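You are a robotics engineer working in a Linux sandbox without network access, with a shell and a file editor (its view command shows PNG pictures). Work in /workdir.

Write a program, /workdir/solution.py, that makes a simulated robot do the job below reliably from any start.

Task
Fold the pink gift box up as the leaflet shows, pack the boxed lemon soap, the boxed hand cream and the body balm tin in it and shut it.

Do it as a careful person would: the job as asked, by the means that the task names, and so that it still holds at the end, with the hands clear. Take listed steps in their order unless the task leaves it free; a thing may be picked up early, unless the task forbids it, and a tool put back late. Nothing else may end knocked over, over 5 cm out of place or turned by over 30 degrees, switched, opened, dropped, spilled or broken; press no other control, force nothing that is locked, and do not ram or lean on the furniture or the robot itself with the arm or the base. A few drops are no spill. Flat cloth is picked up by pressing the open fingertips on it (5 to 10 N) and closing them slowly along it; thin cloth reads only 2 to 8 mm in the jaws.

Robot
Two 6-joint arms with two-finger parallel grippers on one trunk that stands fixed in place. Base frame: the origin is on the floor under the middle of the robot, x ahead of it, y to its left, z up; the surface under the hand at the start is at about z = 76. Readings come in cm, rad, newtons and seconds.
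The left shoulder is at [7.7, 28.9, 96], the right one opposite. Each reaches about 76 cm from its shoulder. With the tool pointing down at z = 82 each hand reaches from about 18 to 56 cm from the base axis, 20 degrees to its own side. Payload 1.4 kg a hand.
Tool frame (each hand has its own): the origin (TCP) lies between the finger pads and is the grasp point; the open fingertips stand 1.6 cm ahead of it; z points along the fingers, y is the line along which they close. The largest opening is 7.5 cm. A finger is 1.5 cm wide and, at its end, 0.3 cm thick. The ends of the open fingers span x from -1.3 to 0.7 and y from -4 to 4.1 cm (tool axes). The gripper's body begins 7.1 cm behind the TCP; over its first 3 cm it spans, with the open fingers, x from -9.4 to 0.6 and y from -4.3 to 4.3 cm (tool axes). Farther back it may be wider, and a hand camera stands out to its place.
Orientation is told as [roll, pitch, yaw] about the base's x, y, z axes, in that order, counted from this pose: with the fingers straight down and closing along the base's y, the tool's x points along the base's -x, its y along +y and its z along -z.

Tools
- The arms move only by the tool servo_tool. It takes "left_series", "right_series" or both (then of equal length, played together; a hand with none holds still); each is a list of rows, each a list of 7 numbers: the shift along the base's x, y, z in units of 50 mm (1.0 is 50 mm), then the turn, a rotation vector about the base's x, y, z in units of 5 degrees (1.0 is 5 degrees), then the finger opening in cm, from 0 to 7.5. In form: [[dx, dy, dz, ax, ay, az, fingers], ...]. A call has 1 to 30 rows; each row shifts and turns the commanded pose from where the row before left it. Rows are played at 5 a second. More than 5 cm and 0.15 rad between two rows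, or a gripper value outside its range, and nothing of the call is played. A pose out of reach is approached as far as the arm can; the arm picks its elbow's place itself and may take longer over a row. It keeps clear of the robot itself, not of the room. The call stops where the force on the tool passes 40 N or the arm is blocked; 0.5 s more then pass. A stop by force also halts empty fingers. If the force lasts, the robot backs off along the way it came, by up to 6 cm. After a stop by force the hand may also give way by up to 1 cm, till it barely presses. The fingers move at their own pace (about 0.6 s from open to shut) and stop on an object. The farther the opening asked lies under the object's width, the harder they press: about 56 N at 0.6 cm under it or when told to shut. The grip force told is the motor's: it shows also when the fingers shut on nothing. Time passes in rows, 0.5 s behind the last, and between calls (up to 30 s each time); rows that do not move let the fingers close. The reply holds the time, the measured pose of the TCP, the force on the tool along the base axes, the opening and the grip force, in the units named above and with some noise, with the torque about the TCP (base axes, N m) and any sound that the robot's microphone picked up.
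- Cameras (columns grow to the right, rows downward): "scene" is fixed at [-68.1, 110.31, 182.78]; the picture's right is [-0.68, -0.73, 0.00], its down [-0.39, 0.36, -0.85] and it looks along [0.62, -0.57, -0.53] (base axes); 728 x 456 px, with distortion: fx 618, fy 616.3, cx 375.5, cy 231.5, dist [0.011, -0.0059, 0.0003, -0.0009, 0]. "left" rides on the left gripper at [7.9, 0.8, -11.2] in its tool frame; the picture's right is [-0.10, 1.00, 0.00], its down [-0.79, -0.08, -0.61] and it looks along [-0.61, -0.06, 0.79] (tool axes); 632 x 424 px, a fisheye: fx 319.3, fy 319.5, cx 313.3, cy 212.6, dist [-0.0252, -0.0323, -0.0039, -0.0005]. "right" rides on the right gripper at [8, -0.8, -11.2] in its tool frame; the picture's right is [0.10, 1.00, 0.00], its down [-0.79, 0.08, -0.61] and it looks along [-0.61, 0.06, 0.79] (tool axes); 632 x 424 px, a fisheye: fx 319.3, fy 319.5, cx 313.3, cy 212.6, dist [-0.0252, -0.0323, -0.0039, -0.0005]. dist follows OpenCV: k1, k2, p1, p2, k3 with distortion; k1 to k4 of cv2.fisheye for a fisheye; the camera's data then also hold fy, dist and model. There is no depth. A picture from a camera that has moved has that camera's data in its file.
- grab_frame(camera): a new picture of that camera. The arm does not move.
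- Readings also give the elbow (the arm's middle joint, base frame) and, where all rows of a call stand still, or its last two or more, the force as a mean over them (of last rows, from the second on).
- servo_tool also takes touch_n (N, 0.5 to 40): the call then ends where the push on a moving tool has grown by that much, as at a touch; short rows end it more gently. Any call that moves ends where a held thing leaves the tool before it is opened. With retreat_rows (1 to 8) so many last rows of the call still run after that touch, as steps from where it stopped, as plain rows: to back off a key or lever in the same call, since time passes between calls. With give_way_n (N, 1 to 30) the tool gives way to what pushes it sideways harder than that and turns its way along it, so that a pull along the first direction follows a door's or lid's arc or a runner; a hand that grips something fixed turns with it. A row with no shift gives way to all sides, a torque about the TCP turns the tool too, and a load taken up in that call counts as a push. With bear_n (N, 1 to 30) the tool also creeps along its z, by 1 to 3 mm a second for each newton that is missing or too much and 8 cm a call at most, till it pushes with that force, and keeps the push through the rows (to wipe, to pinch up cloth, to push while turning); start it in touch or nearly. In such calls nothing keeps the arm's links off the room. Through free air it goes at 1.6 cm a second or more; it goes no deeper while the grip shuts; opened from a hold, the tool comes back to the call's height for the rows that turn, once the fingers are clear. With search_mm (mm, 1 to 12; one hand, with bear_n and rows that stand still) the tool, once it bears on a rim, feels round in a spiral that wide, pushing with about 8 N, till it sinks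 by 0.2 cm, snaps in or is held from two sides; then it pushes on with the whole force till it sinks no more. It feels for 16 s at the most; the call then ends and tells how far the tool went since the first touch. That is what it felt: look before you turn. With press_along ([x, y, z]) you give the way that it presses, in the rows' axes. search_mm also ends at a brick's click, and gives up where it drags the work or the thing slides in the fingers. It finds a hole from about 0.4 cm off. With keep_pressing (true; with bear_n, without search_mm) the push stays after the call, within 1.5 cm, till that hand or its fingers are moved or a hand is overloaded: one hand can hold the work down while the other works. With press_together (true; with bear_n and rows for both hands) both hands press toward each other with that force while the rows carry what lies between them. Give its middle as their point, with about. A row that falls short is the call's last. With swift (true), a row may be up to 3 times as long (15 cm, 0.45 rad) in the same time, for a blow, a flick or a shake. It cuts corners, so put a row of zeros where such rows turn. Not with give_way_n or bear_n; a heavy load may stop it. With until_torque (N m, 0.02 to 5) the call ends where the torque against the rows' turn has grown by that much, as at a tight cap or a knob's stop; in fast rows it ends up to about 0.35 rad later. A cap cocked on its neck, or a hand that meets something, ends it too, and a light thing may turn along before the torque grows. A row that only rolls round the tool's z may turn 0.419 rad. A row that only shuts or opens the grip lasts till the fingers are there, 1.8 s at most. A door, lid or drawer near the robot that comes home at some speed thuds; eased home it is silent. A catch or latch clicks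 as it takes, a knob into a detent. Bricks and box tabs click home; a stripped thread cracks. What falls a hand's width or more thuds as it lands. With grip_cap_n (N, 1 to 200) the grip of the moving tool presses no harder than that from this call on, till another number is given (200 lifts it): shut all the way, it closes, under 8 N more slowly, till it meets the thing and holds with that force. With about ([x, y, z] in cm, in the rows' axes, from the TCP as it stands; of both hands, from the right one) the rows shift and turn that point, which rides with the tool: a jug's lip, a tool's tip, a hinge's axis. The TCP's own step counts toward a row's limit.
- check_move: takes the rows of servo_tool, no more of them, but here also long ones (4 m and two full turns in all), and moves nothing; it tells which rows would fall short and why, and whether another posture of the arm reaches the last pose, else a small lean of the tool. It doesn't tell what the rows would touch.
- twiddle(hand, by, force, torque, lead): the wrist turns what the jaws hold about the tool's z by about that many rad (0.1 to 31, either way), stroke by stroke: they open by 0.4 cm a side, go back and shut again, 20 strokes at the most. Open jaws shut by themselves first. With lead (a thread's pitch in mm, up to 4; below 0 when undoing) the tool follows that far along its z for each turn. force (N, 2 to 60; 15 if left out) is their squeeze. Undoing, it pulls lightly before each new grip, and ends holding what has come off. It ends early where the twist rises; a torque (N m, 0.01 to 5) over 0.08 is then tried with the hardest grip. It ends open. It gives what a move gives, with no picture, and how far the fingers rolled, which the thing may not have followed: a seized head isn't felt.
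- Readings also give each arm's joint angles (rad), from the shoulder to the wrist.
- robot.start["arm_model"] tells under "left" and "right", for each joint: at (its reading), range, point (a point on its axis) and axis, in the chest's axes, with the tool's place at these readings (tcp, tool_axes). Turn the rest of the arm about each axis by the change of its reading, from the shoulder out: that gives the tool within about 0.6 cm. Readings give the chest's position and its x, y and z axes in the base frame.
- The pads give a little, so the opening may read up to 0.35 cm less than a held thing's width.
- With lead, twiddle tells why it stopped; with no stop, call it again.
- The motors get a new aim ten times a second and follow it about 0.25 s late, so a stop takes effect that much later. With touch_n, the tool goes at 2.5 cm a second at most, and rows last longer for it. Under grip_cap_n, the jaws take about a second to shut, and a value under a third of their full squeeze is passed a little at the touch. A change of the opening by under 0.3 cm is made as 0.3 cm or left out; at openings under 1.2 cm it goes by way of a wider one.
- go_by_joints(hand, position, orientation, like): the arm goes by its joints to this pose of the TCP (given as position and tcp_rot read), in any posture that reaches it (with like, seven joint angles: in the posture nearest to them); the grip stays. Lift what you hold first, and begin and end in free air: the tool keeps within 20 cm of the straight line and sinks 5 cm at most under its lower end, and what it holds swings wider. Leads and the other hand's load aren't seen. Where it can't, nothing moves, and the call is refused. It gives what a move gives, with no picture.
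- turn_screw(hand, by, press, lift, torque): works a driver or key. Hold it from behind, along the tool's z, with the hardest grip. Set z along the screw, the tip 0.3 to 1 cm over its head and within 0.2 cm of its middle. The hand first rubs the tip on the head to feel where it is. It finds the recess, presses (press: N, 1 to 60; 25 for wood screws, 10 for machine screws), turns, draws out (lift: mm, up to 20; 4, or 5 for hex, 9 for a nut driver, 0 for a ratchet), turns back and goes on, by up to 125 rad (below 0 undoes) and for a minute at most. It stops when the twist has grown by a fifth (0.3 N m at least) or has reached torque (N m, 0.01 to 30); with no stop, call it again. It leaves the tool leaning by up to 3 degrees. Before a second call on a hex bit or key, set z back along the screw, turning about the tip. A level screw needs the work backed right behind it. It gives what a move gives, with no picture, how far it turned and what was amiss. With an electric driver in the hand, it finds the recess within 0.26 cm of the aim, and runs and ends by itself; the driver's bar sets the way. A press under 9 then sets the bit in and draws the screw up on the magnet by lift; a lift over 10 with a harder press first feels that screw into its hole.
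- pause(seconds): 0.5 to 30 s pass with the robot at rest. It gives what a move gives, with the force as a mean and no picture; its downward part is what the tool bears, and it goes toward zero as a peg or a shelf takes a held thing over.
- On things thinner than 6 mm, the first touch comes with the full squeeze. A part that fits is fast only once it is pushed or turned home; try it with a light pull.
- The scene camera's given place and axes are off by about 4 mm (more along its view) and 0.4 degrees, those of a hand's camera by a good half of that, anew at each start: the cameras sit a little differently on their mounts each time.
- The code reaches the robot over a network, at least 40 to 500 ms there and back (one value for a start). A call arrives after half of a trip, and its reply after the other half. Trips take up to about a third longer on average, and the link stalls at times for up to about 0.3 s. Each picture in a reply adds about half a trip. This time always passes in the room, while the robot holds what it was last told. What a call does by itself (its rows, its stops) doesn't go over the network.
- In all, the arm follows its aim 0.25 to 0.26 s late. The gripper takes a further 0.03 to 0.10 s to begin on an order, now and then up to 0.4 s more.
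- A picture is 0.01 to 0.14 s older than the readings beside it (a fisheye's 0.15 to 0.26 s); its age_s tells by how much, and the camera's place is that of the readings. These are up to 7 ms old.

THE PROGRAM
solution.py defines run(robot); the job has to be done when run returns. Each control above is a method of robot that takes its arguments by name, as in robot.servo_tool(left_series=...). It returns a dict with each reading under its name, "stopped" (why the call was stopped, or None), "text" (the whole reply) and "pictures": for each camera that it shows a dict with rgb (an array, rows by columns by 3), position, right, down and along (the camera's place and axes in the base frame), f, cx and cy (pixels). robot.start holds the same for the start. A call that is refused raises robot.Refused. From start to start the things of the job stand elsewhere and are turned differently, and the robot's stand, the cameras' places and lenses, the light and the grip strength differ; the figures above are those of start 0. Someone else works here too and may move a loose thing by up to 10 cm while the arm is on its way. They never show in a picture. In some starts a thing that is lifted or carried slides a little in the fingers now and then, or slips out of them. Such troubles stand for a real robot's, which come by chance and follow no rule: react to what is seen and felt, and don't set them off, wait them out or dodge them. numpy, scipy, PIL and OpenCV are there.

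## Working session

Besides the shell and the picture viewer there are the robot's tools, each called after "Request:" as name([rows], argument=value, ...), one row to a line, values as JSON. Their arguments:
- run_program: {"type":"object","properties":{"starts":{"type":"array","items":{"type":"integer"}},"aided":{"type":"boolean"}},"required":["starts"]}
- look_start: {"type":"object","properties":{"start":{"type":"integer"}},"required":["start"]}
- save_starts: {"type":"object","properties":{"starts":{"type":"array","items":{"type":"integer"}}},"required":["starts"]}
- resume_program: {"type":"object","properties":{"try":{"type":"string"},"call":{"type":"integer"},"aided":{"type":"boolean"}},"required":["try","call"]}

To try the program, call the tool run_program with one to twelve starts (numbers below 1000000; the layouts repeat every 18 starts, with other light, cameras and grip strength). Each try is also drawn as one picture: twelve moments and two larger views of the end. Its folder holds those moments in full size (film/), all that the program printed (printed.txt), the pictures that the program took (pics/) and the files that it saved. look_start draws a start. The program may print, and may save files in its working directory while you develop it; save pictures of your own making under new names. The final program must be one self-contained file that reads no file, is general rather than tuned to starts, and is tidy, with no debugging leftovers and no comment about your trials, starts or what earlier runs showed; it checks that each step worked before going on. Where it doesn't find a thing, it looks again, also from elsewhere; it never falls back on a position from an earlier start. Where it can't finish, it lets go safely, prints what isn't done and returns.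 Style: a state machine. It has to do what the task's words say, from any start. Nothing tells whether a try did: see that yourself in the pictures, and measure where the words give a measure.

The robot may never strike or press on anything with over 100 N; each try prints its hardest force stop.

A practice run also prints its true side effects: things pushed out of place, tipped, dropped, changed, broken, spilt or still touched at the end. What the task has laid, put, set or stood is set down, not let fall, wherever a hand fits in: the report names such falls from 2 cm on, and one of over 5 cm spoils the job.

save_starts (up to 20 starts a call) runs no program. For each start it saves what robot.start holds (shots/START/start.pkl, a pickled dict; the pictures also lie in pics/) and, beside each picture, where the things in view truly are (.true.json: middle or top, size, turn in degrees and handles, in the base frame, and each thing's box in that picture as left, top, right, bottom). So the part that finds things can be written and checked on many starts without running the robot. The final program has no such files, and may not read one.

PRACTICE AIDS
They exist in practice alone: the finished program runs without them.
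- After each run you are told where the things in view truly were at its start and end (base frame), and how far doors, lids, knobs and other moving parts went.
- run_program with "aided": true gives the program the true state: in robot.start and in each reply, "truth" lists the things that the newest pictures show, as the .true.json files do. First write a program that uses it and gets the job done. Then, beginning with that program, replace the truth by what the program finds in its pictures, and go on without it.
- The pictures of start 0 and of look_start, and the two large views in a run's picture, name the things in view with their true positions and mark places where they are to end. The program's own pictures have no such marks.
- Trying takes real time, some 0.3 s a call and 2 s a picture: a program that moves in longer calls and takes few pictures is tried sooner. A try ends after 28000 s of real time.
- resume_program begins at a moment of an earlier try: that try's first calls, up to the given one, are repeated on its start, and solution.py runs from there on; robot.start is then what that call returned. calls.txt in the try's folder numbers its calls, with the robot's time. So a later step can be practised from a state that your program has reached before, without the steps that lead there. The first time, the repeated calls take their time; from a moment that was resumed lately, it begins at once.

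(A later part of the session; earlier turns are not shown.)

View /tmp/a.png

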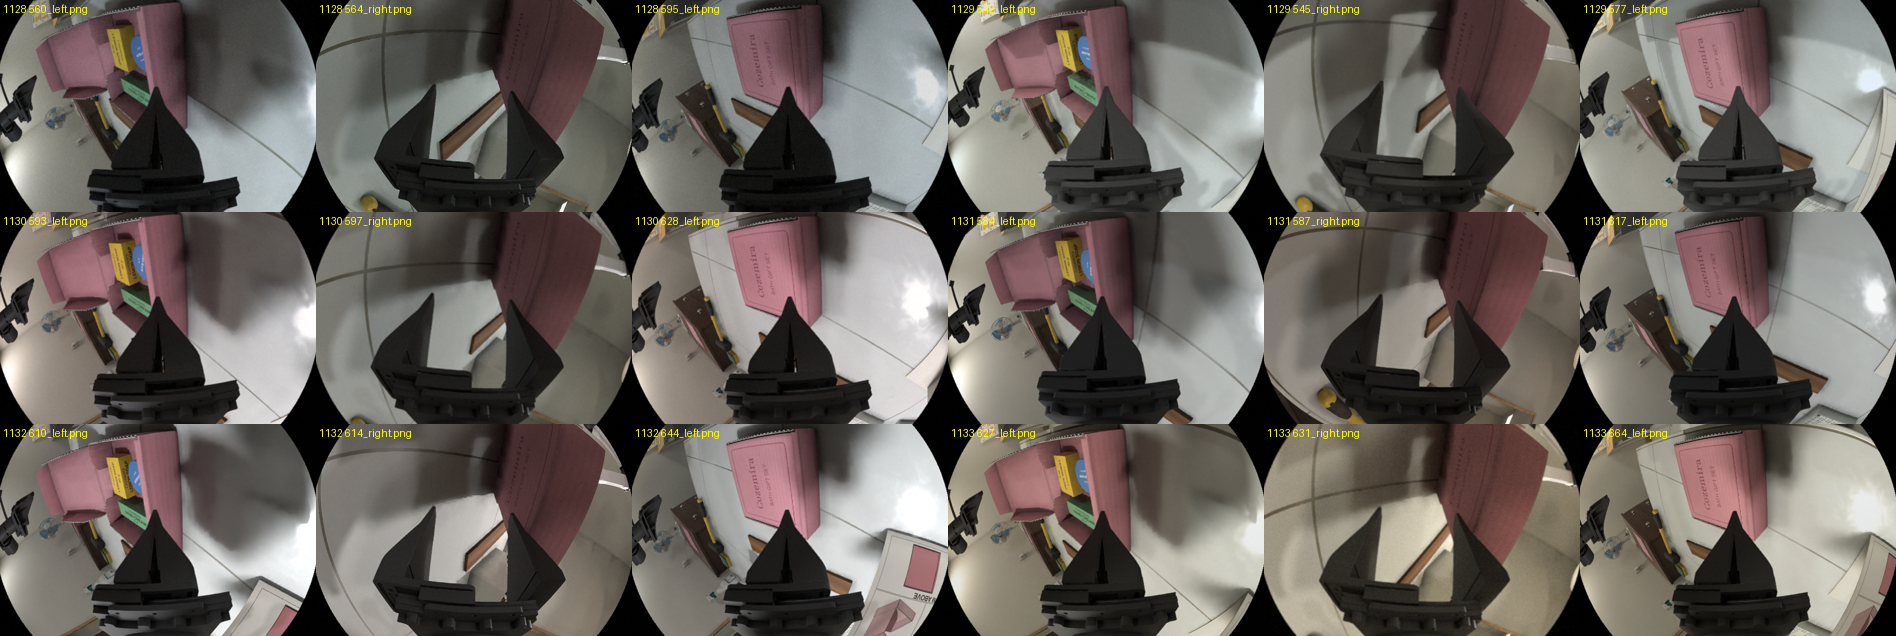

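View /workdir/runs/124_start1133/film.png

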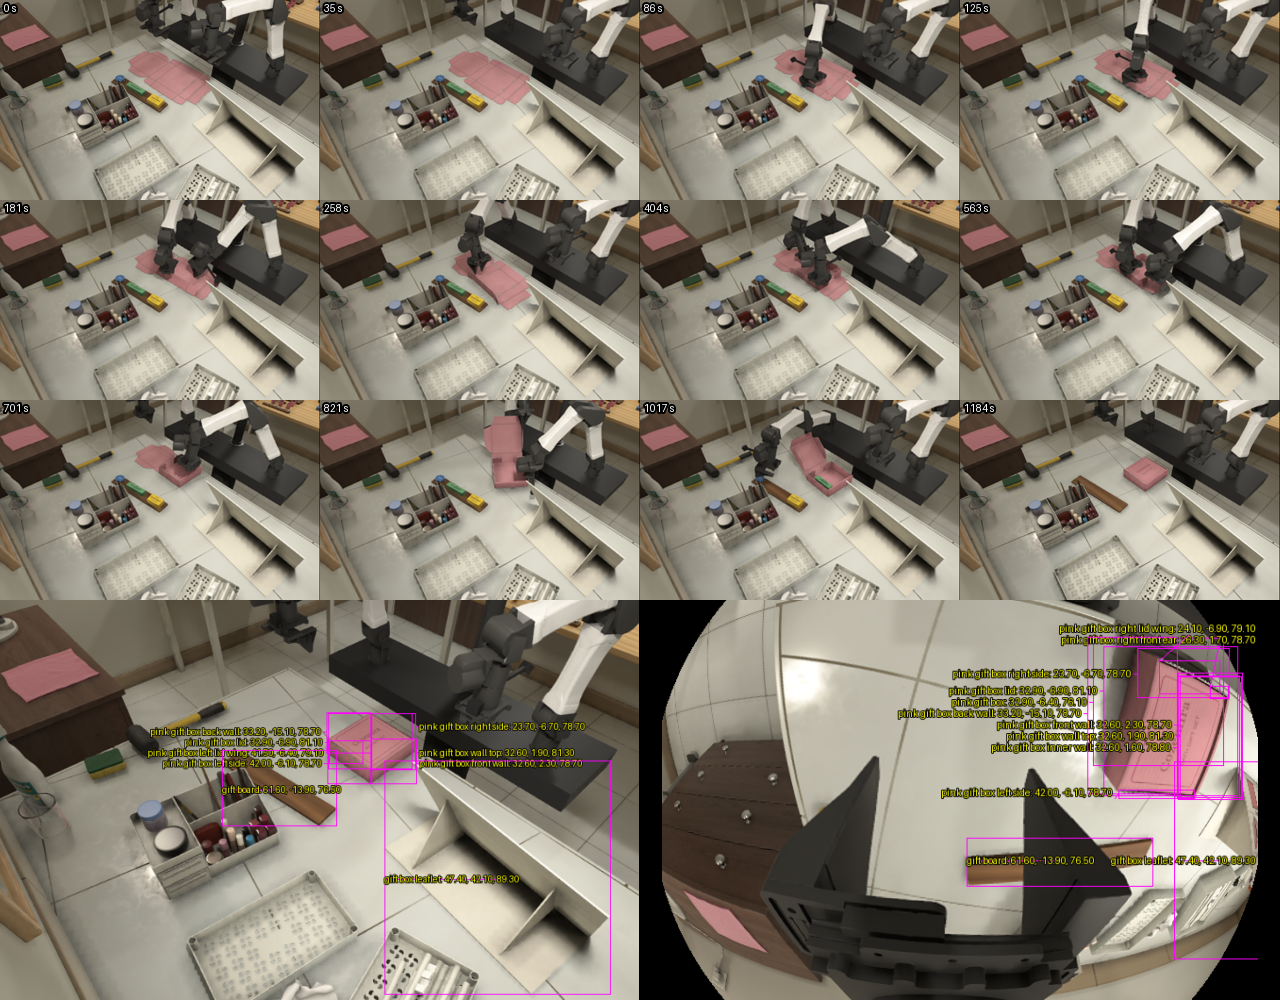

